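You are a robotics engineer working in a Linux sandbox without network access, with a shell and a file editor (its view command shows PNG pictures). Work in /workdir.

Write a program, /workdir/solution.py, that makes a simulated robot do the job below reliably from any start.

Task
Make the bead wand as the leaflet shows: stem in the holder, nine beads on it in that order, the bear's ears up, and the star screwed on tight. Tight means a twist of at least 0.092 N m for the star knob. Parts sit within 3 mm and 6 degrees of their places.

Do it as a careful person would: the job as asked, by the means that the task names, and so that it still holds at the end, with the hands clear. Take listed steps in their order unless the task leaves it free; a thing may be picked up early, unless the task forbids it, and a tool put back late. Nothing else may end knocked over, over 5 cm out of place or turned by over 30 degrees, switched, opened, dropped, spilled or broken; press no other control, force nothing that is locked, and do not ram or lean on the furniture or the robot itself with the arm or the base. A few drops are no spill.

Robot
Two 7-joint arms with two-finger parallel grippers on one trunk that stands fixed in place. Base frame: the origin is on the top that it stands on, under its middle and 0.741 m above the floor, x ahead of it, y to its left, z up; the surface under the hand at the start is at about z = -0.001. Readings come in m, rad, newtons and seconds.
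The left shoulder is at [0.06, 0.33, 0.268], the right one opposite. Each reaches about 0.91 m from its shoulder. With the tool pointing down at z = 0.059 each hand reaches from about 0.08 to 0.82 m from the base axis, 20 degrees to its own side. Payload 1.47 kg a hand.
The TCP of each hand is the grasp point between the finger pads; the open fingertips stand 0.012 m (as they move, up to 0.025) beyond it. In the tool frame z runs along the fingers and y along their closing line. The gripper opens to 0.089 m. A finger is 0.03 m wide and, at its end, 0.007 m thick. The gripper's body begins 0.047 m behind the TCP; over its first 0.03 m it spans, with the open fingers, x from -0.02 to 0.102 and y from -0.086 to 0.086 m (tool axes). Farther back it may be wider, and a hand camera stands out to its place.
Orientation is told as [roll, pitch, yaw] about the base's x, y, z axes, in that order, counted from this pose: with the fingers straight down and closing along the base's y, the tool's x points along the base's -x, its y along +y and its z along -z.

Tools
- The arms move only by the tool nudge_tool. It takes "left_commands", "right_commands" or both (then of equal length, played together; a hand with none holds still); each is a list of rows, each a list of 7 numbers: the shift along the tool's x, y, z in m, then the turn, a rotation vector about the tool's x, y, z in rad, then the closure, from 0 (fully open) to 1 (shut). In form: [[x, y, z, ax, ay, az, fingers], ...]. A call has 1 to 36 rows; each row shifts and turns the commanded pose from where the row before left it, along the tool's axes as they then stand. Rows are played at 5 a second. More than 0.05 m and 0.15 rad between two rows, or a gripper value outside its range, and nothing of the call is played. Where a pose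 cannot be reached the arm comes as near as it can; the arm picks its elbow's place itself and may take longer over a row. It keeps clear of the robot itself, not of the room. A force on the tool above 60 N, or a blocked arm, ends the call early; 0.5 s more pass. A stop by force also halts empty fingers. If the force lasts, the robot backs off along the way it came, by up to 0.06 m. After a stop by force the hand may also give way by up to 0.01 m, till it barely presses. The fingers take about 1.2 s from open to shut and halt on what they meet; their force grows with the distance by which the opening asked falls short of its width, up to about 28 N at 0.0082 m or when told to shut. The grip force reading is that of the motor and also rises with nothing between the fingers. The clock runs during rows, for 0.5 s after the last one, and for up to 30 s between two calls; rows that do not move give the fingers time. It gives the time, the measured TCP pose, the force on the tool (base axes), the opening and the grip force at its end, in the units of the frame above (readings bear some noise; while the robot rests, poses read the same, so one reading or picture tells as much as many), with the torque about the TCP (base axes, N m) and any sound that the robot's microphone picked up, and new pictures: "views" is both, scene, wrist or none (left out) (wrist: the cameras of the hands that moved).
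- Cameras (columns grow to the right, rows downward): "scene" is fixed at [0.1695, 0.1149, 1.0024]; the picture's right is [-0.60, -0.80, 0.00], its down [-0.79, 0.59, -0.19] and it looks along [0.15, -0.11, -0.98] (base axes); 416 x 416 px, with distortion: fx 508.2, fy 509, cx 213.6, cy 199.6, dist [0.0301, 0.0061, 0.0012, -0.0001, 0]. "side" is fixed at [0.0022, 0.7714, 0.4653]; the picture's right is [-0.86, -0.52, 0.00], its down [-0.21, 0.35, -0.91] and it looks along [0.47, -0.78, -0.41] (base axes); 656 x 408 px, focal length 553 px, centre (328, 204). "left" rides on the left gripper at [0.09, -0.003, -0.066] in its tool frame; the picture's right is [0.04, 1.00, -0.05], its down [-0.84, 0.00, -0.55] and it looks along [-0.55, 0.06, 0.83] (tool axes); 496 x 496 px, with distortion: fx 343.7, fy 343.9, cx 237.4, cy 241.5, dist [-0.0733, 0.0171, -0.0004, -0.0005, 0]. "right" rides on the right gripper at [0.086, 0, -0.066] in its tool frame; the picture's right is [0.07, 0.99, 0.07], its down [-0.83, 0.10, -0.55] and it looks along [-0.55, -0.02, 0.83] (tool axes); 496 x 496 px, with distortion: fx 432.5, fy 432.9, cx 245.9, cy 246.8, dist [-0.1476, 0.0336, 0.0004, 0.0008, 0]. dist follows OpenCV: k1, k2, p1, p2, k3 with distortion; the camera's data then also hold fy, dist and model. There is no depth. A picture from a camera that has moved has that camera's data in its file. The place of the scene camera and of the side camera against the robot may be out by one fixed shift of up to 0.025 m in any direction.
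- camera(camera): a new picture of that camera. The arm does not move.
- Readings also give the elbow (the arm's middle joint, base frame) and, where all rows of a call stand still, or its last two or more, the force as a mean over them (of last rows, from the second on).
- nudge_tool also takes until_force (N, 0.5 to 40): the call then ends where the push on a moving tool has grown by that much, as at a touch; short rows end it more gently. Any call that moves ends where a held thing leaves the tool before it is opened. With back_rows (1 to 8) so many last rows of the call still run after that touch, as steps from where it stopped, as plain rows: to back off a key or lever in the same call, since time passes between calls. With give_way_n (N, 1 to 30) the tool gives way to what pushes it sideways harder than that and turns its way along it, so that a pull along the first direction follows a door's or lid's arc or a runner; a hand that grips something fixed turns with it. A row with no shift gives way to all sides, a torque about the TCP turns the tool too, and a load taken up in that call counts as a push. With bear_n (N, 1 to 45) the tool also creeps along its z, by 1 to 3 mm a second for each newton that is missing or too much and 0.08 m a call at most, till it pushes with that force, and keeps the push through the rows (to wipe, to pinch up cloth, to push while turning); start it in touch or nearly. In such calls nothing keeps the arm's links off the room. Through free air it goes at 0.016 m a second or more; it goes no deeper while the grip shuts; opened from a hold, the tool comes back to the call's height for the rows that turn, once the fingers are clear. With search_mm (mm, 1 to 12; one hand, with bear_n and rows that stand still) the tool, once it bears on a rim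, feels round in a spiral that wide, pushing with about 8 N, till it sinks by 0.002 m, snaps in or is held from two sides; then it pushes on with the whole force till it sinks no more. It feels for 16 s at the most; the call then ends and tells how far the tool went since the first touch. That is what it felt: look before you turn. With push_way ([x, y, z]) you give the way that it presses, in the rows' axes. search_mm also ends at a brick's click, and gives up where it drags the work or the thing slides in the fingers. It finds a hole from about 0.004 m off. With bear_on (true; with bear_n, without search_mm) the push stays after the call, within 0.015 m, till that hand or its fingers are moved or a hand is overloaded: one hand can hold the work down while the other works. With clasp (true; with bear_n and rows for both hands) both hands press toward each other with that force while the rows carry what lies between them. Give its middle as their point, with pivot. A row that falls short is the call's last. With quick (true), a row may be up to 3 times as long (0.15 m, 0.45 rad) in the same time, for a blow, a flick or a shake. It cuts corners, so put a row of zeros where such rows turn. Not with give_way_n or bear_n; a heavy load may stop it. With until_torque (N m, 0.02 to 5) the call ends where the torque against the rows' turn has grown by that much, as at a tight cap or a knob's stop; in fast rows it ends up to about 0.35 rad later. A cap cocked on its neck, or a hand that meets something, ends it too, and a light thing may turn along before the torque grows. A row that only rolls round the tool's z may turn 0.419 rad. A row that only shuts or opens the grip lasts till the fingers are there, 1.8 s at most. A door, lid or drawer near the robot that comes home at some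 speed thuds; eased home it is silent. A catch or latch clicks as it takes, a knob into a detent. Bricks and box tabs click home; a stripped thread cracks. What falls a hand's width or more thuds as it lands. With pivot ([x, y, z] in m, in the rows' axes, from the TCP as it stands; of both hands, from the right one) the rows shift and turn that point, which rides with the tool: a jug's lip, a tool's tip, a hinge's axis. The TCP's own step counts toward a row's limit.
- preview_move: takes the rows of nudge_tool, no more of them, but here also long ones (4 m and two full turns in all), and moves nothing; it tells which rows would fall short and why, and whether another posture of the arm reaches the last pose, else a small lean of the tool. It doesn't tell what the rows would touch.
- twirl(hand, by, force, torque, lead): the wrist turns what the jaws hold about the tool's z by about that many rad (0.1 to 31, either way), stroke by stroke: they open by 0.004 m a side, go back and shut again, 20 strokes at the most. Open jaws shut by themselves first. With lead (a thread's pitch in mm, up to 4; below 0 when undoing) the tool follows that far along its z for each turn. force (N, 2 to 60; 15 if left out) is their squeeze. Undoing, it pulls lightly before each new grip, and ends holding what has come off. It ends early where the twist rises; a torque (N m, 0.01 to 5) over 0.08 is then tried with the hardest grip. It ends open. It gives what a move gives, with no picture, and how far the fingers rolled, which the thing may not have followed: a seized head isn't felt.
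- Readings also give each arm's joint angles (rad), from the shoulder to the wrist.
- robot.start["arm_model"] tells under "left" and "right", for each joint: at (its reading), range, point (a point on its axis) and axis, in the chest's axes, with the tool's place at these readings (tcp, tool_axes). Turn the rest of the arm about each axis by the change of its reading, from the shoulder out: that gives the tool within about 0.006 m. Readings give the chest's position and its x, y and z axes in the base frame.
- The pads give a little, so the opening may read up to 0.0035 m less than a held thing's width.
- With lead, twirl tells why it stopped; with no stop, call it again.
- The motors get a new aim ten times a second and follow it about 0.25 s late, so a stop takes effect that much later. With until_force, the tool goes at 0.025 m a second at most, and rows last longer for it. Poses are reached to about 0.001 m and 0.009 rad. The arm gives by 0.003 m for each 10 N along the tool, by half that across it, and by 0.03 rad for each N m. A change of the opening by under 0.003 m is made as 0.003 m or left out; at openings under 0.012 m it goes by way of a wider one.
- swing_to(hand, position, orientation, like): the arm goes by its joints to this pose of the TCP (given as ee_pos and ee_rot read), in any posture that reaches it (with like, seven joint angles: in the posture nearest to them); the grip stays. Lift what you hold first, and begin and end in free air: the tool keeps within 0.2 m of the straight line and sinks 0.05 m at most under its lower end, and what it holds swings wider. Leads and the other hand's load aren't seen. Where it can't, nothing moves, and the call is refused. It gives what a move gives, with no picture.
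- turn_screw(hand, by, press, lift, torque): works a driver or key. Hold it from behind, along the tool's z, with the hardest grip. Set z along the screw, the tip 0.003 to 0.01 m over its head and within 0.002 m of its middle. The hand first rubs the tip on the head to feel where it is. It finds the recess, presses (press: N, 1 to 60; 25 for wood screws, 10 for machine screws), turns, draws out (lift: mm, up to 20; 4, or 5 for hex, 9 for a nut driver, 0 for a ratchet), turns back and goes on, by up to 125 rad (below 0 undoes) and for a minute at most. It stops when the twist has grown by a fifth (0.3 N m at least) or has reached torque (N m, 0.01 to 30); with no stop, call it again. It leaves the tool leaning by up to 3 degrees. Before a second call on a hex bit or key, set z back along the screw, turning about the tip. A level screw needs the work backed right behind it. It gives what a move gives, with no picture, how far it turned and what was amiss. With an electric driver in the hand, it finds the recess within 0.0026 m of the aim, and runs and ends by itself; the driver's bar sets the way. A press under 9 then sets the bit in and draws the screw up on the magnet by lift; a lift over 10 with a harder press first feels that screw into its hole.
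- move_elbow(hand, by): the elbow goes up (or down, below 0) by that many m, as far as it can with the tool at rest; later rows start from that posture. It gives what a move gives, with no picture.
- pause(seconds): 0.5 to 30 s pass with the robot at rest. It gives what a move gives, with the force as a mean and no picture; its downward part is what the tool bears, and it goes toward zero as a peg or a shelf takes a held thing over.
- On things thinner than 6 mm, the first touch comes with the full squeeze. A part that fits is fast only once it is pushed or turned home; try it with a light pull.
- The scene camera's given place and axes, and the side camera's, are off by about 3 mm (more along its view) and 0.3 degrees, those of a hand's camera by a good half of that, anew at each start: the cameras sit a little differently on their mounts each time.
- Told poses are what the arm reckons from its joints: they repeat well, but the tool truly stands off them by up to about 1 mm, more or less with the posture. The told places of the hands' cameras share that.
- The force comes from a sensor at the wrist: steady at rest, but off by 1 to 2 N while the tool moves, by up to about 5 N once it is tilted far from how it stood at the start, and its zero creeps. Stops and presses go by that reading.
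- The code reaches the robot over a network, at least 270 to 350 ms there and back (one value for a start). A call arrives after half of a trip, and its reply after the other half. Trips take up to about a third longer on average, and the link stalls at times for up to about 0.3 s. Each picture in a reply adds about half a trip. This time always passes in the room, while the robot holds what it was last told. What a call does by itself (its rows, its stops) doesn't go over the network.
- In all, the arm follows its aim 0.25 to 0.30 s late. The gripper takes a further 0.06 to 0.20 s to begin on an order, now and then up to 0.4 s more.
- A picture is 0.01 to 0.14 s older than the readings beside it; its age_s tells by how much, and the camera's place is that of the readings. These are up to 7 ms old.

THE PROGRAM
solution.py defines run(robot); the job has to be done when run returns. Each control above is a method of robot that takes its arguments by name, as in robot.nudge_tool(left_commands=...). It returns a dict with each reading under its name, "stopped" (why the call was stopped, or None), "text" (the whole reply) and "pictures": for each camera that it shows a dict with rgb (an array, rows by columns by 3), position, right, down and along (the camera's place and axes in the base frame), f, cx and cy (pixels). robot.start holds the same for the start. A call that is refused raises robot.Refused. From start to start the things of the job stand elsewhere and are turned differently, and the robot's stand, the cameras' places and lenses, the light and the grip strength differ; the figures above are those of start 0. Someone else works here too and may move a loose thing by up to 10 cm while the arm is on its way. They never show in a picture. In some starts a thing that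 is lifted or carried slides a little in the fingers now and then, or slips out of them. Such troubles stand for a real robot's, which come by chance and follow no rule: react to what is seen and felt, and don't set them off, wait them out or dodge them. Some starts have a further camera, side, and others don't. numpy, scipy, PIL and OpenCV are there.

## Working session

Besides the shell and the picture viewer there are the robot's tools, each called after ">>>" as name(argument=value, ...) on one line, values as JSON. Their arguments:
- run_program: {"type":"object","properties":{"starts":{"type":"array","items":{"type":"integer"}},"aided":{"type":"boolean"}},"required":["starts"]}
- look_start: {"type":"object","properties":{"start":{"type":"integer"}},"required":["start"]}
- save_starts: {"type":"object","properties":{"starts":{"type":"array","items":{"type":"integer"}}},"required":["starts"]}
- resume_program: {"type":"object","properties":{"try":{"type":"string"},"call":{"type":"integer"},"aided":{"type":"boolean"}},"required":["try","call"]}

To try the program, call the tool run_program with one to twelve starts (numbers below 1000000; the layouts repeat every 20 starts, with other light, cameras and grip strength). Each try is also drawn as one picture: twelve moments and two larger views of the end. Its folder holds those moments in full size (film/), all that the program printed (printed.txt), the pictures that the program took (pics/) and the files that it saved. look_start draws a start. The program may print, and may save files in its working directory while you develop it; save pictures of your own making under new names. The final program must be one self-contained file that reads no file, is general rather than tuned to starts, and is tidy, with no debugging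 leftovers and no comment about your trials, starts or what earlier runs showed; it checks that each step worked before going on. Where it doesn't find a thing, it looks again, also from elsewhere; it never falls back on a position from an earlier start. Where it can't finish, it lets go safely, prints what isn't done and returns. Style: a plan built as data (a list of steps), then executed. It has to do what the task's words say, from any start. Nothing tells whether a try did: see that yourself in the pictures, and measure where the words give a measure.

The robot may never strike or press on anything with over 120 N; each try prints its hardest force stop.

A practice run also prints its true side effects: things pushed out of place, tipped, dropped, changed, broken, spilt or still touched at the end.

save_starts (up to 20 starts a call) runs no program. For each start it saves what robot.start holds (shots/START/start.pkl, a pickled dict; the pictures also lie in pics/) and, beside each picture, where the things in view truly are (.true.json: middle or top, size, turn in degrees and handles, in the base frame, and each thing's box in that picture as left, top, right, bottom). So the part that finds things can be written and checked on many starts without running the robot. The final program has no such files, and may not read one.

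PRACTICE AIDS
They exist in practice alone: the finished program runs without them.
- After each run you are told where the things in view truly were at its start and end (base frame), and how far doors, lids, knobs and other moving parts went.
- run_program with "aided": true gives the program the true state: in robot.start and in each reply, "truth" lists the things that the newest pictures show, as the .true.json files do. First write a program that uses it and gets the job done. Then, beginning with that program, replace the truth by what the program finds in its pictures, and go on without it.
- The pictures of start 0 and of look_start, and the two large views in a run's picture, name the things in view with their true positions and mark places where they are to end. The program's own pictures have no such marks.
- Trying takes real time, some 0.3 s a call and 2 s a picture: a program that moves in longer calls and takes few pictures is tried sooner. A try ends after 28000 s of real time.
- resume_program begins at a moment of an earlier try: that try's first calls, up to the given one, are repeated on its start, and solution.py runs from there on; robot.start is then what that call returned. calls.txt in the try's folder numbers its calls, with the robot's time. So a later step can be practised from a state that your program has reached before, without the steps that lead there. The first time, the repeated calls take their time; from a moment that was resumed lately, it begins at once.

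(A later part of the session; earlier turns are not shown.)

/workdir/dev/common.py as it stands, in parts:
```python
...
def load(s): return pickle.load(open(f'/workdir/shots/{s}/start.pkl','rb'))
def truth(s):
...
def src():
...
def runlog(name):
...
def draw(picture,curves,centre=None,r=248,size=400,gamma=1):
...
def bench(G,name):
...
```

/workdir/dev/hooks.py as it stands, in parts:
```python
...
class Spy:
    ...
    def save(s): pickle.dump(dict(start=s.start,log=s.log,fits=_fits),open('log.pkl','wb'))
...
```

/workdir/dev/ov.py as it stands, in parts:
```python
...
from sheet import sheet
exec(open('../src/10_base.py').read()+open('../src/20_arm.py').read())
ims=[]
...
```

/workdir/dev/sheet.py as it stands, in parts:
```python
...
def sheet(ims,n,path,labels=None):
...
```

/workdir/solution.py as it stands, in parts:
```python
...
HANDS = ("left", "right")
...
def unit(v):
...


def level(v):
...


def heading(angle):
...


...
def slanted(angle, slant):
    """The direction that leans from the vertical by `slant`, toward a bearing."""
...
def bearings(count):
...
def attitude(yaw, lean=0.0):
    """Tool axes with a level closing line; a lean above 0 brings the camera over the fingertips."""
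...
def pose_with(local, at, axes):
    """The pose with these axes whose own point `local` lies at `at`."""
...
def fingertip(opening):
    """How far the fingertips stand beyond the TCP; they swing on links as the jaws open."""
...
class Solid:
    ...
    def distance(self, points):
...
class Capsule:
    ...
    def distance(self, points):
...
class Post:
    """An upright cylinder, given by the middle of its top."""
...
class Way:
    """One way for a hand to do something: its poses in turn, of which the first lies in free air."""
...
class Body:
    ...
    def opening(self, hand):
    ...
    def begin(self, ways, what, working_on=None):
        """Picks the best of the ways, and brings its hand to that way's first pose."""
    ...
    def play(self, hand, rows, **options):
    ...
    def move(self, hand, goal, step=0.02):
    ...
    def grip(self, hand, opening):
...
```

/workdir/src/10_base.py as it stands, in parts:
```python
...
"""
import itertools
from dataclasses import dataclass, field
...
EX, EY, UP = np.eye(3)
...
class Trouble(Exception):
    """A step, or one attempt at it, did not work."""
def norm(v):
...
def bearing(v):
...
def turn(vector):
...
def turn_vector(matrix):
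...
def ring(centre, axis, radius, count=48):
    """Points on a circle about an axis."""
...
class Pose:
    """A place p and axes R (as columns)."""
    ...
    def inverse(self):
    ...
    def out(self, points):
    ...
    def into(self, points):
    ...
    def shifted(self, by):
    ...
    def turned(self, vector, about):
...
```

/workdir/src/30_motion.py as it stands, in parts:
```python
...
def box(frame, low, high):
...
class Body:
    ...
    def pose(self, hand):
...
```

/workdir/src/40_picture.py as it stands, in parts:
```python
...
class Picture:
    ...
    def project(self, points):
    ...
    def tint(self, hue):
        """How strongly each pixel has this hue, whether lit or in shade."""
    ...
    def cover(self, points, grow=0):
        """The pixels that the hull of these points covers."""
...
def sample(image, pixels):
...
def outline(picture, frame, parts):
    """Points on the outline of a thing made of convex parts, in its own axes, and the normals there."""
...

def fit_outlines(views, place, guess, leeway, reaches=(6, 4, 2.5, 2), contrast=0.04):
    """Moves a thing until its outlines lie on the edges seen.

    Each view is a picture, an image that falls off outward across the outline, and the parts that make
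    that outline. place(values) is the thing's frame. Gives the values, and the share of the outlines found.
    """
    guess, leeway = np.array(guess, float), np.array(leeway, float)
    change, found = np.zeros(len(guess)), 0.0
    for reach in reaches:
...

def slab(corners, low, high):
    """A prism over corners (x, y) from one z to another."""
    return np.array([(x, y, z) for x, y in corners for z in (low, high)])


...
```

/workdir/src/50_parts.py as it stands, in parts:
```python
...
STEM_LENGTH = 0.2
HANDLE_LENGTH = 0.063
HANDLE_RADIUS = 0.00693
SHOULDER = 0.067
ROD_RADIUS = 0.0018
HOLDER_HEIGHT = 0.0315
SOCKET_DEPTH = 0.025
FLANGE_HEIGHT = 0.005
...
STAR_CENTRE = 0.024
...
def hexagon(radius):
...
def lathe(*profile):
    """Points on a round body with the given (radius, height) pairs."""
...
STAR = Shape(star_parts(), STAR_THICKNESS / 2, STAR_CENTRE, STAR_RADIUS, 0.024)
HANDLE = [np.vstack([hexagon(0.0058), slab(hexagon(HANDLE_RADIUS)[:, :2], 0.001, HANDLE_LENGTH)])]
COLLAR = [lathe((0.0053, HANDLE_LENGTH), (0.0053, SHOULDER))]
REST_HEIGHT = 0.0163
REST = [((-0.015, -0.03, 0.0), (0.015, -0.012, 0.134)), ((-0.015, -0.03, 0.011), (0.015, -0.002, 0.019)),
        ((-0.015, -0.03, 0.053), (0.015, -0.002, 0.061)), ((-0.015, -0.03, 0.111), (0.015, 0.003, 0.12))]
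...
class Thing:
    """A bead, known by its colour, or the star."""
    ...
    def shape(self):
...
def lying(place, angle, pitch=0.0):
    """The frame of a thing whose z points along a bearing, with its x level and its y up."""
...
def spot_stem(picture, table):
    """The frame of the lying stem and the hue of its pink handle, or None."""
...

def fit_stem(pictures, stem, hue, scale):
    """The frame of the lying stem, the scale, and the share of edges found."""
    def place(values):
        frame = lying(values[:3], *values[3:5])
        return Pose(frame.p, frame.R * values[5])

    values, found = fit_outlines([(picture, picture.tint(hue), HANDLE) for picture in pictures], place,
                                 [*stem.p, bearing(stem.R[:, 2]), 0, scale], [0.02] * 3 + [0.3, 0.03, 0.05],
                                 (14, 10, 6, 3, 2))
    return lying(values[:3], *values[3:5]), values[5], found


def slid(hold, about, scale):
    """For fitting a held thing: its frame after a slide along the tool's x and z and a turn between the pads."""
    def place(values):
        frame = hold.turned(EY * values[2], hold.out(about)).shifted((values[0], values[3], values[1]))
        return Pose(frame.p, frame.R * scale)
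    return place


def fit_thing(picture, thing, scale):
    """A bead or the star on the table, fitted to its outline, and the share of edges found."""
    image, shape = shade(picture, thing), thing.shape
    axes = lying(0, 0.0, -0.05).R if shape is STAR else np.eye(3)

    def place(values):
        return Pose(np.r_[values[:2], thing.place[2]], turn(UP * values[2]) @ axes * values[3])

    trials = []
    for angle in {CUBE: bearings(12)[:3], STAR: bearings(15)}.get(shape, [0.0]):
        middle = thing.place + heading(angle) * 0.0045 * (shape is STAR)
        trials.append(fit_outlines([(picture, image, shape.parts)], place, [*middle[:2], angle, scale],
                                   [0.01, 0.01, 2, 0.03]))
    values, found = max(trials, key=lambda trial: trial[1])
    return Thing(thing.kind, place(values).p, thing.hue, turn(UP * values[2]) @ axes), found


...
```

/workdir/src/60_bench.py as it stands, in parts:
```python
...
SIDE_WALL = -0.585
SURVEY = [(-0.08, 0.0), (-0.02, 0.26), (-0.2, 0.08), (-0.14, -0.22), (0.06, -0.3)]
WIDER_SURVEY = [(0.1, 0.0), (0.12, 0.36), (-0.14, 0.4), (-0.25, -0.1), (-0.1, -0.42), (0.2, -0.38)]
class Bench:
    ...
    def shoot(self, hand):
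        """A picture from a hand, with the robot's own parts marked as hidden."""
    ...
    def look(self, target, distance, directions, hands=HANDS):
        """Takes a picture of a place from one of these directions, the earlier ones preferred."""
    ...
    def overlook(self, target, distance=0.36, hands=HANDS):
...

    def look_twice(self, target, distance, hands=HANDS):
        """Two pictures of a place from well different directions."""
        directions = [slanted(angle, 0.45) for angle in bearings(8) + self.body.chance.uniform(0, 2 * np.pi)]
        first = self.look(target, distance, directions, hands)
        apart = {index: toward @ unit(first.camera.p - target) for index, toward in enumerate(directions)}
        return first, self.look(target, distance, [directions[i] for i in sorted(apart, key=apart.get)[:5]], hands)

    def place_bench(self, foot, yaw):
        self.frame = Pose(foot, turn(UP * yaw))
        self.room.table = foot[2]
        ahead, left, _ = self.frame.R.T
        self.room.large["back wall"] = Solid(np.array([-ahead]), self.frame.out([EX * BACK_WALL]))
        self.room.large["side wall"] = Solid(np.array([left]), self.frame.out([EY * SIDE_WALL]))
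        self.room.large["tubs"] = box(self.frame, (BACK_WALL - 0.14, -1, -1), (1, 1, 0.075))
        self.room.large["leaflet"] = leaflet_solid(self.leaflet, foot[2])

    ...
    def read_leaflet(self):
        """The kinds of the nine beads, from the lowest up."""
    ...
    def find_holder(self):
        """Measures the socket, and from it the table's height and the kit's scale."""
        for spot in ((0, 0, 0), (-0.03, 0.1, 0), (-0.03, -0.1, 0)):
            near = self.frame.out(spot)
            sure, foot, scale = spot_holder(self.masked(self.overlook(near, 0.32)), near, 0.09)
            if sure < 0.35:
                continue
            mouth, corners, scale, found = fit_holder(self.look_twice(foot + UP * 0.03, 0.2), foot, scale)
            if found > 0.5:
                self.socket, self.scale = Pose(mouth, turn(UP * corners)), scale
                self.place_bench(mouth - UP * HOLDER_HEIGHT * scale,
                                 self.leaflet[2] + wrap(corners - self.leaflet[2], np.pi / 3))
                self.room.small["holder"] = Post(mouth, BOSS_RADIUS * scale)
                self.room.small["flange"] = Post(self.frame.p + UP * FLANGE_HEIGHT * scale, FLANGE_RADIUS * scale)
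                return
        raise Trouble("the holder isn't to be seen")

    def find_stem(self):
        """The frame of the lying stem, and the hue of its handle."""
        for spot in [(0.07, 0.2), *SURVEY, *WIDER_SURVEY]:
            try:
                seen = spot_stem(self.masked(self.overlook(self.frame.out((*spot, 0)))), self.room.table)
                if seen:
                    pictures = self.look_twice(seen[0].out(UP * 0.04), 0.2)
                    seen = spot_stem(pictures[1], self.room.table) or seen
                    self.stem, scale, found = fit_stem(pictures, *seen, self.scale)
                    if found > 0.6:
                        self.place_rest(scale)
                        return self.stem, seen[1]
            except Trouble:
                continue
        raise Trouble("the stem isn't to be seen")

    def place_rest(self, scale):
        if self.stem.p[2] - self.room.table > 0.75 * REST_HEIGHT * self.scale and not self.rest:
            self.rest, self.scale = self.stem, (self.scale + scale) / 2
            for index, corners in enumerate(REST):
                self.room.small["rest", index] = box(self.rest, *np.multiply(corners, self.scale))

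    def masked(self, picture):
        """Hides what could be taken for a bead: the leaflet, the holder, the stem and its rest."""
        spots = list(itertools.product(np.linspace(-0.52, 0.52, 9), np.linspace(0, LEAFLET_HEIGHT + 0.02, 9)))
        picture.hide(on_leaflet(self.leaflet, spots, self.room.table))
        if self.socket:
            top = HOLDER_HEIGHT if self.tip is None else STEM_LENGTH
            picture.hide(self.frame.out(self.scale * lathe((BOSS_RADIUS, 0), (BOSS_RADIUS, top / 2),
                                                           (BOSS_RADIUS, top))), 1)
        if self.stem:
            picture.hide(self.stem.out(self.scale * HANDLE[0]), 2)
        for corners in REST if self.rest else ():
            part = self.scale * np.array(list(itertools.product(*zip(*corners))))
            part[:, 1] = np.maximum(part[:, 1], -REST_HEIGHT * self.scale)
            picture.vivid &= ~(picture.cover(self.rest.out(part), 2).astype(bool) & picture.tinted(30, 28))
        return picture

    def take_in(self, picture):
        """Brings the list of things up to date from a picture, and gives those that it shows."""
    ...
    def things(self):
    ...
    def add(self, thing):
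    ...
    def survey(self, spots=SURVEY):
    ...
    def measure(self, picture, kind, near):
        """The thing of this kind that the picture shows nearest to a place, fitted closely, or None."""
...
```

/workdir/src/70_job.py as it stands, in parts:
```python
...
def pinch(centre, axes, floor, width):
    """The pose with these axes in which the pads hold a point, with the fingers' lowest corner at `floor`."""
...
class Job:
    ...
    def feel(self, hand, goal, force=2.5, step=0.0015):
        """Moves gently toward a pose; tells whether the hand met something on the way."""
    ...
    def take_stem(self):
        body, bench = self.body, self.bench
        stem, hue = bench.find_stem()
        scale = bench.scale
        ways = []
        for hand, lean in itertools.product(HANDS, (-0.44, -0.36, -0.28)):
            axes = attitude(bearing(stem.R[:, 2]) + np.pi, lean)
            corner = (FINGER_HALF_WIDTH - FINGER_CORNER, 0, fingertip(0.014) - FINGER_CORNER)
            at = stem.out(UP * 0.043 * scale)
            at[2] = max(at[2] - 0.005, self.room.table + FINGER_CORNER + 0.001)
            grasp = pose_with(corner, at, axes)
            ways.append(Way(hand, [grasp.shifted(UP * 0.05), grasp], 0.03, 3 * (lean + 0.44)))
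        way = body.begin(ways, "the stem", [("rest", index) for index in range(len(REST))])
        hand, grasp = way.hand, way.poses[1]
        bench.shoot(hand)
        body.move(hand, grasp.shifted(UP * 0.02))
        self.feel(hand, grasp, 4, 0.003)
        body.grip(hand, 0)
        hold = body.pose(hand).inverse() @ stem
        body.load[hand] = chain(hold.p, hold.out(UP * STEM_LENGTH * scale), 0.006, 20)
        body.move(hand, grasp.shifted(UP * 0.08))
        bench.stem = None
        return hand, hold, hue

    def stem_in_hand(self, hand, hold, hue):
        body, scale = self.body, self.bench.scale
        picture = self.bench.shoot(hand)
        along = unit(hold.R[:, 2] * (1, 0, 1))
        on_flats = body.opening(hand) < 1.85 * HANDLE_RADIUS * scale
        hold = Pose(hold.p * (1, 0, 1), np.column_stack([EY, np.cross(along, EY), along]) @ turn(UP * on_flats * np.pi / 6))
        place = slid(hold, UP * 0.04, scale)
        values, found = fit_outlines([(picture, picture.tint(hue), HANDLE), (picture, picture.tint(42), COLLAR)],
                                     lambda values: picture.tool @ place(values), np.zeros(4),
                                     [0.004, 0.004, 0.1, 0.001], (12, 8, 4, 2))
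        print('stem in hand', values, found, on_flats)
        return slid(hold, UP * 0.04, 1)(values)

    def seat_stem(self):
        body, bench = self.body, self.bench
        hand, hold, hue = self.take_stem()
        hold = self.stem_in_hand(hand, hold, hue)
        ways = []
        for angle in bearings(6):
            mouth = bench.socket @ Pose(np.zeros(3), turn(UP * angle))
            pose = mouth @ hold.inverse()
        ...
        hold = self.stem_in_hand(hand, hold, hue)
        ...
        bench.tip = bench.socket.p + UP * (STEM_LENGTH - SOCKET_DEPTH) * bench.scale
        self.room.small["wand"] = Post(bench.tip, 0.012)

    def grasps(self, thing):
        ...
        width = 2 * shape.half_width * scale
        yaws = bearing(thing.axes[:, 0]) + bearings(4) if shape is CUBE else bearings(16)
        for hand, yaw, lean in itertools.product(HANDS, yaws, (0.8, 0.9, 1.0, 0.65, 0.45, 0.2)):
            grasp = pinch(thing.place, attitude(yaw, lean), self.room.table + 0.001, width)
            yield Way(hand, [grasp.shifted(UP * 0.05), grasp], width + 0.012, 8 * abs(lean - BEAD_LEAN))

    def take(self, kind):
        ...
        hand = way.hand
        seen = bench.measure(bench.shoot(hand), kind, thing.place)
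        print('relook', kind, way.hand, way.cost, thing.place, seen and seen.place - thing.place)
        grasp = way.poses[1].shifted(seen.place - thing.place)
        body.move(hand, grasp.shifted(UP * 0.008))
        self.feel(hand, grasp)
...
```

View /workdir/out/s.png

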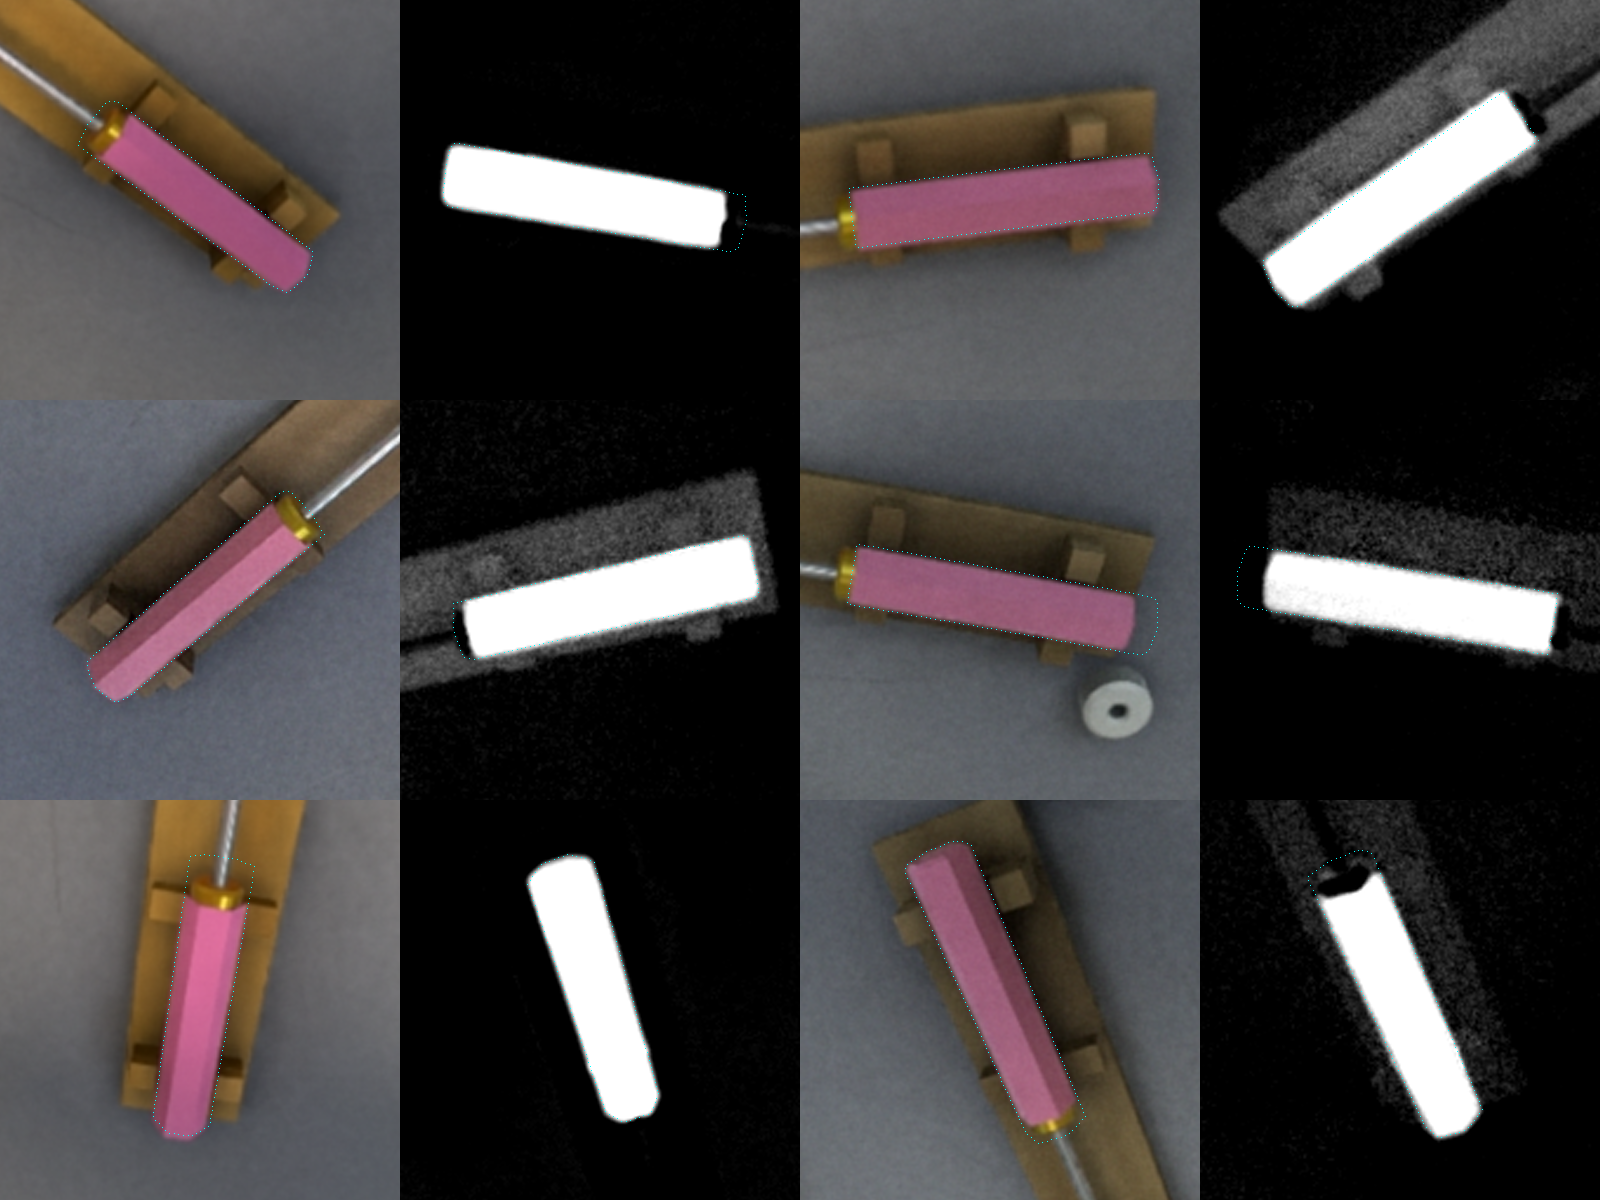

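```bash
cd /workdir && python - <<'EOF'
p='src/40_picture.py';s=open(p).read()
a=s.index('def fit_outlines');b=s.index('def slab')
s=s[:a]+'''def edges_near(image, pixels, normals, reach, contrast):
    """How far out along each normal the nearest strong edge lies, and a weight for it."""
    steps = np.arange(-reach - 1, reach + 1.01, 0.5)
    profile = sample(image, pixels[:, None] + steps[:, None] * normals[:, None])
    fall = (profile[:, :-4] - profile[:, 4:]) / 2
    fall = norm(fall) if image.ndim == 3 else np.maximum(fall, 0)
    peak = np.argmax(fall * (1 - 0.3 * (steps[2:-2] / reach) ** 2), 1)
    crest = fall ** 3 * (np.abs(np.arange(fall.shape[1]) - peak[:, None]) <= 3) + 1e-12
    return crest @ steps[2:-2] / crest.sum(1), np.minimum(fall[np.arange(len(peak)), peak] / contrast, 1) ** 2


def fit_outlines(views, place, guess, leeway, reaches=(6, 4, 2.5, 2), contrast=0.04, bleed=0.0):
    """Moves a thing until its outlines lie on the edges seen.

    Each view is a picture, an image, and the parts that make an outline. A plain image falls off outward
    across the outline; one in colour just changes there. place(values) is the thing's frame, and edges
    may all lie about `bleed` pixels too far out. Gives the values, and the share of the outlines found.
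    """
    guess, leeway = np.r_[guess, 0.0], np.r_[leeway, bleed]
    change, found = np.zeros(len(guess)), 0.0
    for reach in reaches:
        frame, edges = place((guess + change * leeway)[:-1]), []
        for picture, image, parts in views:
            points, normals = outline(picture, frame, parts)
            pixels = picture.project(frame.out(points))
            offset, weight = edges_near(image, pixels, normals, reach, contrast)
            edges.append((picture, points, normals, (pixels * normals).sum(1) + offset, weight))
        weights = np.concatenate([edge[-1] for edge in edges])
        if len(weights) < 10:
            return guess[:-1], 0.0

        def misses(change):
            values = guess + change * leeway
            frame = place(values[:-1])
            return values[-1] + np.concatenate([(picture.project(frame.out(points)) * normals).sum(1) - goal
                                                for picture, points, normals, goal, _ in edges])

        change = optimize.least_squares(lambda change: np.r_[misses(change) * weights, np.tile(change / 4, 16)],
                                        change, loss="cauchy", f_scale=reach / 4, max_nfev=20).x
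        found = np.mean((np.abs(misses(change)) < 1.2) & (weights > 0.3))
    return (guess + change * leeway)[:-1], found


'''+s[b:]
open(p,'w').write(s)

p='src/50_parts.py';s=open(p).read()
a=s.index('def fit_stem');b=s.index('def slid')
s=s[:a]+'''def fit_stem(pictures, stem, hue, scale, rise=0.0):
    """The frame of the lying stem, up to `rise` higher or lower than thought, and the share of edges found."""
    views = [(picture, picture.tint(hue), [HANDLE * scale]) for picture in pictures]
    values, found = fit_outlines(views, lambda values: lying(values[:3], values[3]), [*stem.p, bearing(stem.R[:, 2])],
                                 [0.02, 0.02, rise, 0.3], (16, 12, 8, 4, 2), bleed=1)
    return lying(values[:3], values[3]), found


'''+s[b:]
s=s.replace("HANDLE = [np.vstack([hexagon(0.0058), slab(hexagon(HANDLE_RADIUS)[:, :2], 0.001, HANDLE_LENGTH)])]","HANDLE = np.vstack([hexagon(0.0058), slab(hexagon(HANDLE_RADIUS)[:, :2], 0.001, HANDLE_LENGTH)])")
s=s.replace("COLLAR = [lathe((0.0053, HANDLE_LENGTH), (0.0053, SHOULDER))]","COLLAR = lathe((0.0053, HANDLE_LENGTH), (0.0053, SHOULDER))")
s=s.replace('''def slid(hold, about, scale):
    """For fitting a held thing: its frame after a slide along the tool's x and z and a turn between the pads."""
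    def place(values):
        frame = hold.turned(EY * values[2], hold.out(about)).shifted((values[0], values[3], values[1]))
        return Pose(frame.p, frame.R * scale)
    return place
''','''def slid(hold, about, values):
    """A held thing's frame after a slide along the tool's axes and a turn between the pads."""
    return hold.turned(EY * values[3], hold.out(about)).shifted(values[:3])


def fit_held_stem(picture, hold, hue, scale):
    """Where the stem is in the fingers, from its collar and the end of its handle."""
    picture.hidden[:] = 0
    shaded = copy.copy(picture)
    shaded.hidden = picture.cover((picture.tool @ hold).out(scale * lathe((0.011, 0.036), (0.016, 0.07))))
    views = [(shaded, picture.tint(hue), [HANDLE * scale]), (picture, picture.tint(48), [COLLAR * scale])]
    values, found = fit_outlines(views, lambda values: picture.tool @ slid(hold, UP * 0.04, values), np.zeros(4),
                                 [0.0003, 0.0003, 0.004, 0.1], (14, 10, 6, 3, 2), bleed=1)
    return slid(hold, UP * 0.04, values), found
''')
s=s.replace('''        return Pose(np.r_[values[:2], thing.place[2]], turn(UP * values[2]) @ axes * values[3])''','''        return Pose(np.r_[values[:2], thing.place[2]], turn(UP * values[2]) @ axes * scale)''')
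s=s.replace('''place, [*middle[:2], angle, scale],
                                   [0.01, 0.01, 2, 0.03]))''','''place, [*middle[:2], angle], [0.01, 0.01, 2],
                                   bleed=1))''')
open(p,'w').write(s)
p='src/10_base.py';s=open(p).read();s=s.replace("import itertools","import copy\nimport itertools");open(p,'w').write(s)

p='src/60_bench.py';s=open(p).read()
a=s.index("    def find_stem");b=s.index("    def masked")
s=s[:a]+'''    def find_stem(self):
        """Measures the stem where it lies, on its rest or on the table, and gives the hue of its handle."""
        for spot in [REST_SPOT, *SURVEY, *WIDER_SURVEY]:
            try:
                self.stem = None
                seen = spot_stem(self.masked(self.overlook(self.frame.out((*spot, 0)))), self.room.table)
                if seen is None:
                    continue
                pictures = self.look_twice(seen[0].out(UP * 0.04), 0.2)
            except Trouble:
                continue
            stem, found = fit_stem(pictures, *seen, self.scale, 0.02)
            if found > 0.6:
                on_rest = stem.p[2] - self.room.table > 0.7 * REST_HEIGHT * self.scale
                stem.p[2] = self.room.table + self.scale * (REST_HEIGHT if on_rest else 0.87 * HANDLE_RADIUS)
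                self.stem = stem
                if on_rest and not self.rest:
                    self.rest = stem
                    self.room.small.update({part: box(stem, *np.multiply(part, self.scale)) for part in REST})
                for picture in pictures:
                    self.take_in(picture)
                return seen[1]
        raise Trouble("the stem isn't to be seen")

'''+s[b:]
s=s.replace("HANDLE[0]","HANDLE").replace("SURVEY = [(-0.08","REST_SPOT = (0.07, 0.2)\nSURVEY = [(-0.08")
open(p,'w').write(s)
EOF
cd dev; cat > t5.py <<'EOF'
from common import *
exec(src())
ims=[]
for name in ('007_start0','007_start1','007_start2','007_start6','008_start0','008_start6'):
    s=int(name.split('start')[1]);B,Ps=bench(globals(),name);T=truth(s)
    table=[t for t in T if 'ring' in t['name']][0]['foot_top_z'][0];st=[t for t in T if 'stem' in t['name']][0];sc=st['size'][2]/.2
    S=[P for P in Ps if P.tag=='stem'];V=S[-2:] if name<'008' else S[1:3]
    seen=spot_stem(V[1],table)
    stem,f=fit_stem(V,*seen,sc,.02)
    # free length
    v,ff=fit_outlines([(P,P.tint(seen[1]),[HANDLE*sc]) for P in V],lambda v:Pose(v[:3],stem.R*[1,1,v[3]]),[*stem.p,1],[.01]*3+[.1],(6,4,2),bleed=1)
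    print(name,'err',(stem.out(UP*.1*sc)-st['centre'])*1e3,f,'h',(stem.p[2]-table)/sc,'len',v[3]*HANDLE_LENGTH,ff)
    if name>'008':
        stem.p[2]=table+REST_HEIGHT*sc
        s2,f2=fit_stem([S[3]],stem,seen[1],sc);print('  relook',stem.into(s2.p)*1e3,np.degrees(bearing(s2.R[:,2])-bearing(stem.R[:,2])),f2)
        L=runlog(name);e=[e for e in L['log'] if e['n']==S[4].n-2][0];B.body.reading.update(e['last'])
        hold=B.body.pose('left').inverse()@stem
        for P in S[4:7]:
            h,f=fit_held_stem(P,hold,seen[1],sc);print('  held',hold.into(h.p)*1e3,turn_vector(hold.R.T@h.R),f)
            F=P.tool@hold
            ims.append(draw(P,[P.project(F.out(outline(P,F,[x*sc])[0])) for x in (HANDLE,COLLAR)],P.project(F.out(UP*.045)),65))
sheet(ims,3,'/workdir/out/s.png')
EOF
python t5.py
```

```text
007_start0 err [ 0.0684 -0.2219 -1.0147] 0.8939393939393939 h 0.015370495177838204 len 0.06109696146741011 0.9571984435797666
007_start1 err [ 0.1206  1.8951 -0.4861] 0.9049180327868852 h 0.016111106632259946 len 0.061237663383721434 0.9966442953020134
007_start2 err [-0.0474  0.146  -2.6342] 0.9136690647482014 h 0.014918211854615117 len 0.06172462843505982 0.9595588235294118
007_start6 err [ 0.8833  1.9544 -2.139 ] 0.9103448275862069 h 0.014221071340291174 len 0.06140797945081796 1.0
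008_start0 err [-0.2975 -2.2005 -5.9881] 0.8837209302325582 h 0.010588378660400162 len 0.062456976247622364 0.8949416342412452
  relook [ 0.3111  0.     -1.0287] -0.07689379776696585 0.8115942028985508
  held [0.1548 1.4076 0.7385] [-0.0079  0.      0.    ] 0.7956989247311828
  held [0.1198 0.8213 0.5711] [-0.0107  0.      0.    ] 0.8461538461538461
  held [0.137  0.9316 0.5642] [-0.0103  0.      0.    ] 0.8804347826086957
008_start6 err [ 0.7277  0.4997 -1.847 ] 0.8986013986013986 h 0.014500514491882527 len 0.061264259324761455 0.956989247311828
  relook [-0.2671 -0.      1.6261] 0.04986852522748401 0.8639455782312925
  held [-0.4196  1.0106  0.5303] [-0.0066  0.     -0.    ] 0.82
  held [-0.4305  0.5045  0.4243] [-0.013  0.    -0.   ] 0.9494949494949495
  held [-0.356   0.5433  0.4004] [-0.0113  0.     -0.    ] 0.9494949494949495
```

View /workdir/out/s.png

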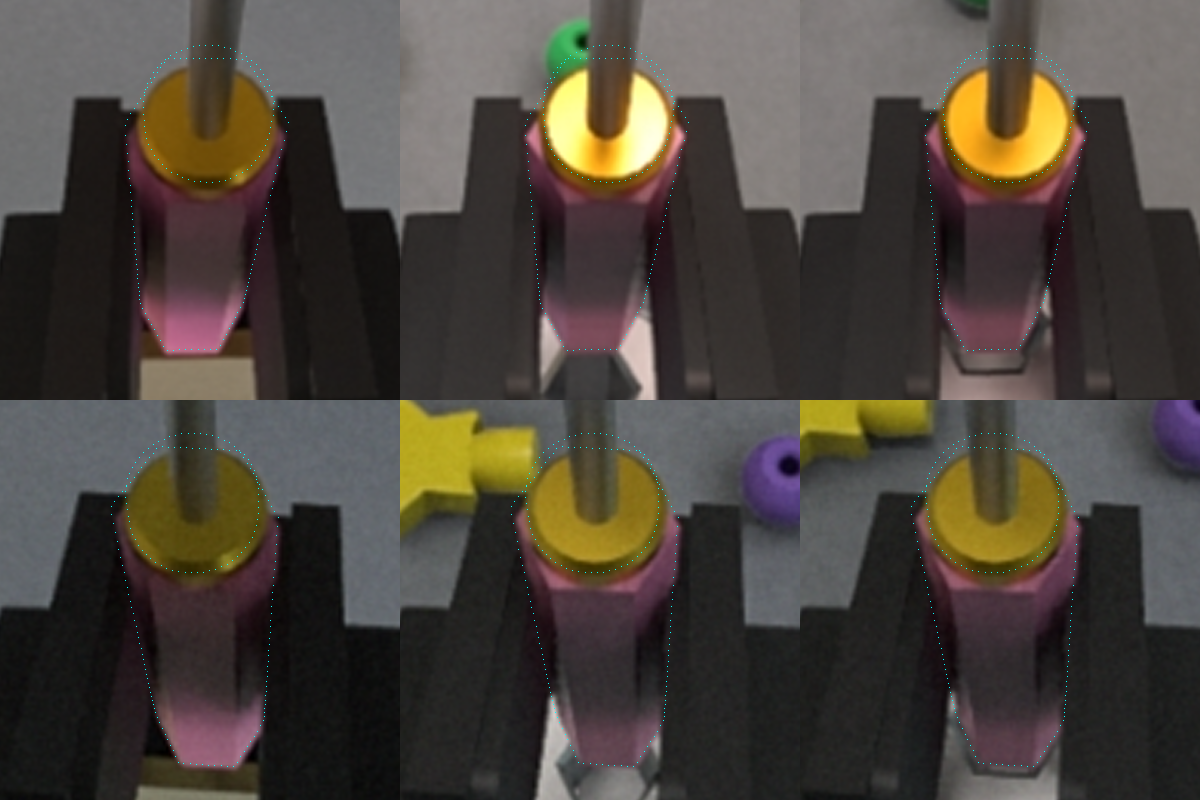

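```bash
cd /workdir && python - <<'EOF'
p='src/50_parts.py';s=open(p).read()
s=s.replace("HANDLE_LENGTH = 0.063","HANDLE_LENGTH = 0.0615").replace("SHOULDER = 0.067","SHOULDER = 0.0653").replace("SOCKET_DEPTH = 0.025","SOCKET_DEPTH = 0.0245").replace("REST_HEIGHT = 0.0163","REST_HEIGHT = 0.0166")
open(p,'w').write(s)
p='src/60_bench.py';s=open(p).read()
a=s.index("    def look_twice");b=s.index("    def place_bench")
s=s[:a]+'''    def look_twice(self, target, distance, angle):
        """Two pictures of a place, from about this bearing and from the opposite one."""
        return [self.look(target, distance, [slanted(side + off, 0.45) for off in (0, -0.4, 0.4, -0.8, 0.8)])
                for side in (angle, angle + np.pi)]

'''+s[b:]
s=s.replace("self.look_twice(foot + UP * 0.03, 0.2), foot, scale)","self.look_twice(foot + UP * 0.03, 0.2, np.pi / 2), foot, scale)")
s=s.replace("self.look_twice(seen[0].out(UP * 0.04), 0.2)","self.look_twice(seen[0].out(UP * 0.04), 0.2, bearing(seen[0].R[:, 0]))")
open(p,'w').write(s)
p='src/70_job.py';s=open(p).read()
s=s.replace("stem, hue = bench.find_stem()","hue = bench.find_stem()\n        stem = bench.stem")
a=s.index("        place = slid(hold");b=s.index("    def seat_stem")
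s=s[:a]+'''        new, found = fit_held_stem(picture, hold, hue, scale)
        print('stem in hand', hold.into(new.p), turn_vector(hold.R.T@new.R), found, on_flats)
        return new

'''+s[b:]
s=s.replace("Post(bench.tip, 0.012)","Post(bench.tip, 0.006)")
s=s.replace("yield Way(hand, [grasp.shifted(UP * 0.05), grasp]","yield Way(hand, [grasp.shifted(UP * 0.05 + heading(yaw) * 0.02), grasp]")
s=s.replace('''        yaws = bearing(thing''','''        if shape is STAR:
            for hand, lean in itertools.product(HANDS, (-0.5, -0.6, 0.85)):
                axes = attitude(bearing(thing.axes[:, 2]) + np.pi * (lean < 0), lean)
                grasp = pinch(thing.place + thing.axes[:, 2] * 0.0051 * scale, axes, self.room.table + 0.001, 0.033)
                yield Way(hand, [grasp.shifted(UP * 0.05), grasp], 0.032 * scale + 0.012)
            return
        yaws = bearing(thing''')
s=s.replace("body.move(hand, grasp.shifted(UP * 0.008))","body.move(hand, grasp.shifted(UP * 0.025))\n        body.move(hand, grasp.shifted(UP * 0.008))")
s=s.replace("seen = bench.measure(bench.shoot(hand), kind, thing.place)","seen = bench.measure(bench.shoot(hand), kind, thing.place) or bench.add(thing)")
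open(p,'w').write(s)
EOF
cat > dev/ex7.py <<'EOF'
def show(robot,b,h,names,tag):
    print(tag,b.pose(h).p,'open',b.opening(h),'F',b.reading[h+'_ft_force'],b.reading[h+'_wrist_torque'],[(t['name'][:6],t['centre'],t['yaw'],t['tilt']) for t in robot.truth if any(n in t['name'] for n in names)])
def run(robot):
    robot=Spy(robot)
    try:
        J=Job(robot);b=J.body;B=J.bench
        robot.tag='leaf';order=B.read_leaflet()
        robot.tag='holder';B.find_holder();k=B.scale
        robot.tag='survey';B.survey(SURVEY[:2])
        robot.tag='stem';J.seat_stem();show(robot,b,'left',['stem'],'seated')
        robot.tag='survey';B.survey(SURVEY[2:])
        level_=B.tip[2]-(STEM_LENGTH-SHOULDER)*B.scale
        for kind in order:
            robot.tag='take';h,t,hold=J.take(kind)
            ways=[]
            for yaw in bearings(16):
                P=Pose(B.tip+UP*t.shape.foot*B.scale,turn(UP*yaw))@hold.inverse()
                ways.append(Way(h,[P.shifted(UP*.04),P],b.opening(h)))
            w=b.begin(ways,'rod',['wand']);P=w.poses[1];fw=unit(level(P.R[:,0]))
            robot.tag='peek'
            b.move(h,P.shifted(-fw*.05+UP*.01));B.shoot(h);b.move(h,P.shifted(UP*.008))
            robot.tag='thread'
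            d=B.tip[2]-level_
            if J.feel(h,P.shifted(-UP*min(.02,d-.004)),2):
                b.play(h,[np.zeros(6)]*2,bear_n=3,search_mm=4,push_way=(-UP@P.R).tolist());B.shoot(h);show(robot,b,h,['stem',kind],'searched')
            J.feel(h,P.shifted(-UP*min(.09,d-.004)),3,.005);B.shoot(h)
            b.grip(h,.04);b.load[h]=np.zeros((0,4));b.move(h,P.shifted(UP*.03))
            level_+=2*t.shape.foot*B.scale
        robot.tag='star';h,t,hold=J.take('star');show(robot,b,h,['star'],'star up')
        ways=[]
        for x in np.arange(.2,.45,.04):
          for y in np.arange(-.35,.35,.04):
            p=np.array([x,y,b.room.table])
            if min(u.distance(p) for u in b.room.things())>.07 and norm(p-B.frame.p)>.13:
                for yaw in bearings(8):
                    P=Pose(p+UP*STAR_CENTRE*k,turn(UP*yaw))@hold.inverse();ways.append(Way(h,[P.shifted(UP*.05),P],.034,3*norm(p-t.place)))
        w=b.begin(ways,'stand',[]);P=w.poses[1];B.shoot(h)
        b.move(h,P.shifted(UP*.006));J.feel(h,P.shifted(-UP*.004),1.5,.001);B.shoot(h);show(robot,b,h,['star'],'down');print(b.pose(h).p-P.p)
        S=b.pose(h)@hold
        b.grip(h,.05);b.load[h]=np.zeros((0,4));b.move(h,b.aim[h].shifted(-P.R[:,2]*.05));B.shoot(h);show(robot,b,h,['star'],'stands')
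        st=B.add(Thing('star',S.p,t.hue,S.R));B.overlook(S.p,.2)
        ways=[]
        for hand in HANDS:
          for yaw in bearing(S.R[:,0])+bearings(2):
            G=pose_with((0,0,fingertip(.01)-.008),S.p,attitude(yaw));ways.append(Way(hand,[G.shifted(UP*.055),G],.03))
        w=b.begin(ways,'regrip',[st]);h=w.hand;G=w.poses[1];B.shoot(h);b.move(h,G);B.shoot(h);b.grip(h,0);hold=b.pose(h).inverse()@S
        b.load[h]=np.array([[*hold.p,.026]]);del b.room.small[st]
        b.move(h,G.shifted(UP*.06));B.shoot(h);show(robot,b,h,['star'],'regripped');print(hold.p)
        hub=np.array([hold.p[0],0,hold.p[2]+STAR_CENTRE*k])
        ways=[]
        for yaw in bearings(16):
            P=pose_with(hub,B.tip,attitude(yaw));ways.append(Way(h,[P.shifted(UP*.03),P]+[P.turned(-UP*a,B.tip) for a in (.8,1.6,2.4,3.2)],.045))
        w=b.begin(ways,'tip',['wand']);P=w.poses[1];print(w.posture)
        b.move(h,P.shifted(UP*.008));B.shoot(h);robot.tag='screw'
        J.feel(h,P.shifted(-UP*.012),3,.001);B.shoot(h);show(robot,b,h,['star','stem'],'on tip');print(b.pose(h).p-P.p)
        for stroke in range(20):
            T=[]
            for i in range(4):
                b.play(h,[[0,0,0,0,0,np.pi/16]]*4,bear_n=3,until_torque=.1);T.append((b.reading[h+'_wrist_torque'][2],b.reading[h+'_ft_force'][2]))
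                if b.reading['stopped']: break
            stop=b.reading['stopped'];B.shoot(h);show(robot,b,h,['star','stem'],str(T))
            if stop: break
            b.grip(h,.046);b.play(h,[[0,0,0,0,0,-np.pi/8]]*8);b.grip(h,0)
        for i in range(10):
            b.play(h,[[0,0,0,0,0,.05]]);B.shoot(h);show(robot,b,h,['star','stem'],'more %.3f'%b.reading[h+'_ee_rot'][2])
        b.grip(h,.046);b.move(h,b.aim[h].shifted(UP*.06))
    except Trouble as e: print('TROUBLE',e)
    finally: robot.save()
EOF
cat src/*.py dev/hooks.py dev/ex7.py > solution.py; python -c "import solution"
```

```text
(no output)
```

>>> run_program(starts=[0], aided=true)

```text
start 0: the program ran to its end; ended at 493 s after 259 calls; force stops 0; side effects: none; picture: runs/009_start0/film.png
truly, at the start (base frame, m): wand stem middle [0.48, 0.205, 0.016], turned -5.0 degrees; white ring bead middle [0.322, 0.332, 0.004], turned 7.0 degrees; purple round bead middle [0.332, 0.049, 0.006], turned -154.0 degrees; yellow cube bead middle [0.195, -0.117, 0.006], turned 55.0 degrees; pink round bead middle [0.349, 0.225, 0.006], turned 83.0 degrees; bear head bead middle [0.247, -0.003, 0.009], turned -62.0 degrees; green round bead middle [0.383, 0.135, 0.006], turned 154.0 degrees; blue cube bead middle [0.353, -0.028, 0.006], turned -56.0 degrees; pink round bead middle [0.48, -0.261, 0.006], turned 77.0 degrees; white ring bead middle [0.328, 0.15, 0.004], turned -42.0 degrees; star knob middle [0.43, -0.037, 0.005], turned 38.0 degrees; wand leaflet middle [0.629, 0.007, 0.134], turned -99.0 degrees; red cube bead middle [0.402, 0.246, 0.006], turned -98.0 degrees; orange round bead middle [0.258, -0.142, 0.006], turned -139.0 degrees; yellow lidded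 tub middle [0.595, -0.457, 0.031], turned -106.0 degrees
truly, at the end (base frame, m): wand stem middle [0.369, 0.049, 0.111], turned 81.0 degrees; white ring bead middle [0.369, 0.048, 0.2], turned -60.0 degrees; purple round bead middle [0.369, 0.049, 0.092], turned 177.0 degrees; yellow cube bead middle [0.369, 0.048, 0.107], turned 64.0 degrees; pink round bead middle [0.369, 0.048, 0.122], turned 99.0 degrees; bear head bead middle [0.369, 0.049, 0.14], turned -43.0 degrees; green round bead middle [0.369, 0.049, 0.158], turned 149.0 degrees; blue cube bead middle [0.369, 0.048, 0.173], turned -68.0 degrees; pink round bead middle [0.369, 0.048, 0.188], turned 110.0 degrees; white ring bead middle [0.368, 0.049, 0.08], turned -46.0 degrees; star knob middle [0.43, -0.037, 0.005], turned 38.0 degrees; orange round bead middle [0.258, -0.142, 0.006], turned -139.0 degrees; wand leaflet middle [0.629, 0.007, 0.134], turned -99.0 degrees; red cube bead middle [0.402, 0.246, 0.006], turned -98.0 degrees
6692532, 0.034702806869527286, 0.8633928010259815, 2.2569366838307534] [1.138, -0.03, -0.407, 2.332, 0.045, 0.866, 2.248]
stem in hand [-0.0002  0.0008 -0.0005] [-0.0068  0.      0.    ] 0.8690476190476191 False
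stem in hand [-0.0001  0.0006 -0.0002] [0.0034 0.     0.    ] 0.9540229885057471 False
depth [-0.0001  0.0007 -0.0147]
   [40] nudge_tool stopped in row 4 (left hand): the force on the tool changed by as much as was asked; the commanded pose now lies on the row's line, as far along as the tool got
pushed [ 0.     -0.0001 -0.0001]
seated [ 0.3575 -0.0363  0.0982] open 0.04 F [-0.1, 0.3, -0.4] [0.03, 0.0, -0.03] [('wand s', [0.369, 0.048, 0.111], 82.0, 0)]
relook white right 1.0650904030453483 [0.3281 0.1499 0.0048] [ 0.0002 -0.0004 -0.    ]
held 0.0179 [-0.0121 -0.0002  0.0218]
relook purple right 2.1046361282187607 [0.3323 0.0499 0.0073] [-0.0003 -0.0012  0.    ]
held 0.0176 [-0.0111 -0.      0.0189]
relook yellow left 1.6078866642481855 [ 0.1955 -0.1168  0.0073] [-0.001  -0.0003  0.    ]
held 0.0154 [-0.0107 -0.0004  0.0197]
relook pink left 1.2570433894698847 [0.3494 0.2241 0.0073] [-0.0004 -0.      0.    ]
held 0.0179 [-0.0103  0.0001  0.0204]
relook brown left 1.735028722480444 [ 0.2471 -0.0027  0.0098] [ 0.0001 -0.0009  0.    ]
held 0.0253 [-0.0085  0.0001  0.0175]
relook green left 1.1716891534962965 [0.3834 0.1351 0.0073] [-0.0004 -0.0004  0.    ]
held 0.0189 [-0.0106  0.0005  0.02  ]
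relook blue right 1.6387102643114484 [ 0.3528 -0.0284  0.0073] [ 0.0008 -0.0002  0.    ]
held 0.0154 [-0.0102 -0.0003  0.0195]
relook pink right 1.2770246441718411 [ 0.4807 -0.2615  0.0073] [-0.0004 -0.0008  0.    ]
held 0.0182 [-0.0105  0.0009  0.0191]
   [227] nudge_tool stopped in row 8 (right hand): the force on the tool changed by as much as was asked; the commanded pose now lies on the row's line, as far along as the tool got
   [228] nudge_tool the right tool went since the first touch: [0.0011, -0.0005, 0.0]
searched [0.3636 0.0468 0.243 ] open 0.0182 F [0.4, -0.1, 3.5] [0.02, 0.0, 0.02] [('wand s', [0.369, 0.049, 0.11], 81.0, 0), ('pink r', [0.37, 0.048, 0.122], 99.0, 0), ('pink r', [0.368, 0.05, 0.222], 123.0, 0)]
   [230] nudge_tool stopped in row 3 (right hand): the force on the tool changed by as much as was asked; the commanded pose now lies on the row's line, as far along as the tool got
relook white left 1.5286211176293871 [0.3223 0.3316 0.0048] [-0.0005  0.0002 -0.    ]
held 0.0176 [-0.0116  0.0003  0.0215]
TROUBLE no free way to the star part
```

```bash
cd /workdir/dev && cat > t6.py <<'EOF'
from common import *
exec(src())
B,Ps=bench(globals(),'009_start0')
ims=[];lab=[]
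tip=np.array([.3691,.0484,.2148])
for P in Ps:
    if P.tag=='peek' or P.n in(229,231):
        c=P.tool.out([-.0105,0,.02])
        ims.append(draw(P,[],P.project(c),50,300,.7));lab.append(P.n)
        near=min(P.e['reply']['truth'],key=lambda t:norm(t['centre']-c));print(P.n,P.hand,near['name'],P.tool.into(near['centre'])*1e3,near['tilt'])
for P in Ps:
    if P.tag=='peek': ims.append(draw(P,[P.project(ring(tip,UP,.003,20))],P.project(tip),30,300,1));lab.append(P.n)
sheet(ims,5,'/workdir/out/s.png',lab)
EOF
python t6.py; python - <<'EOF'
import sys;sys.path.insert(0,'/workdir/dev')
from common import *
L=runlog('009_start0')
for e in L['log'][224:233]: print(e['n'],e['name'],e['last']['time'],e['last']['right_ee_pos'],e['last']['right_ft_force'])
EOF
```

```text
67 right white ring bead [-13.1192   0.1324  20.986 ] 0
90 right purple round bead [-11.8714  -0.1223  19.4904] 0
112 left yellow cube bead [-11.1307   0.369   20.4687] 0
134 left pink round bead [-11.3079  -0.202   20.3702] 0
157 left bear head bead [-8.8157  0.7005 17.6968] 0
179 left green round bead [-11.5929   0.6144  20.2475] 0
203 right blue cube bead [-10.225   -0.356   20.8631] 0
225 right pink round bead [-11.2237  -1.9494  19.063 ] 0
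229 right pink round bead [-11.3412  -1.5549  18.6041] 0
231 right pink round bead [-10.9851  -2.3716  18.7482] 0
249 left white ring bead [-11.7304  -0.1985  22.2412] 0
225 camera 415.4 [0.3175, 0.0271, 0.2525] [0.3, 0.1, -0.2]
226 nudge_tool 418.1 [0.3618, 0.0466, 0.2503] [0.3, 0.2, -0.3]
227 nudge_tool 420.4 [0.3624, 0.0471, 0.2431] [0.4, 0.0, 0.7]
228 nudge_tool 437.9 [0.3636, 0.0468, 0.243] [0.4, -0.1, 3.5]
229 camera 437.9 [0.3636, 0.0468, 0.243] [0.4, -0.1, 3.5]
230 nudge_tool 439.7 [0.3637, 0.0468, 0.2431] [0.3, -0.1, 1.4]
231 camera 439.7 [0.3637, 0.0468, 0.2431] [0.3, -0.1, 1.4]
232 nudge_tool 441.6 [0.3636, 0.0467, 0.2431] [0.5, 0.2, -0.2]
233 nudge_tool 442.8 [0.3628, 0.0466, 0.2721] [0.3, -0.1, -0.3]
```

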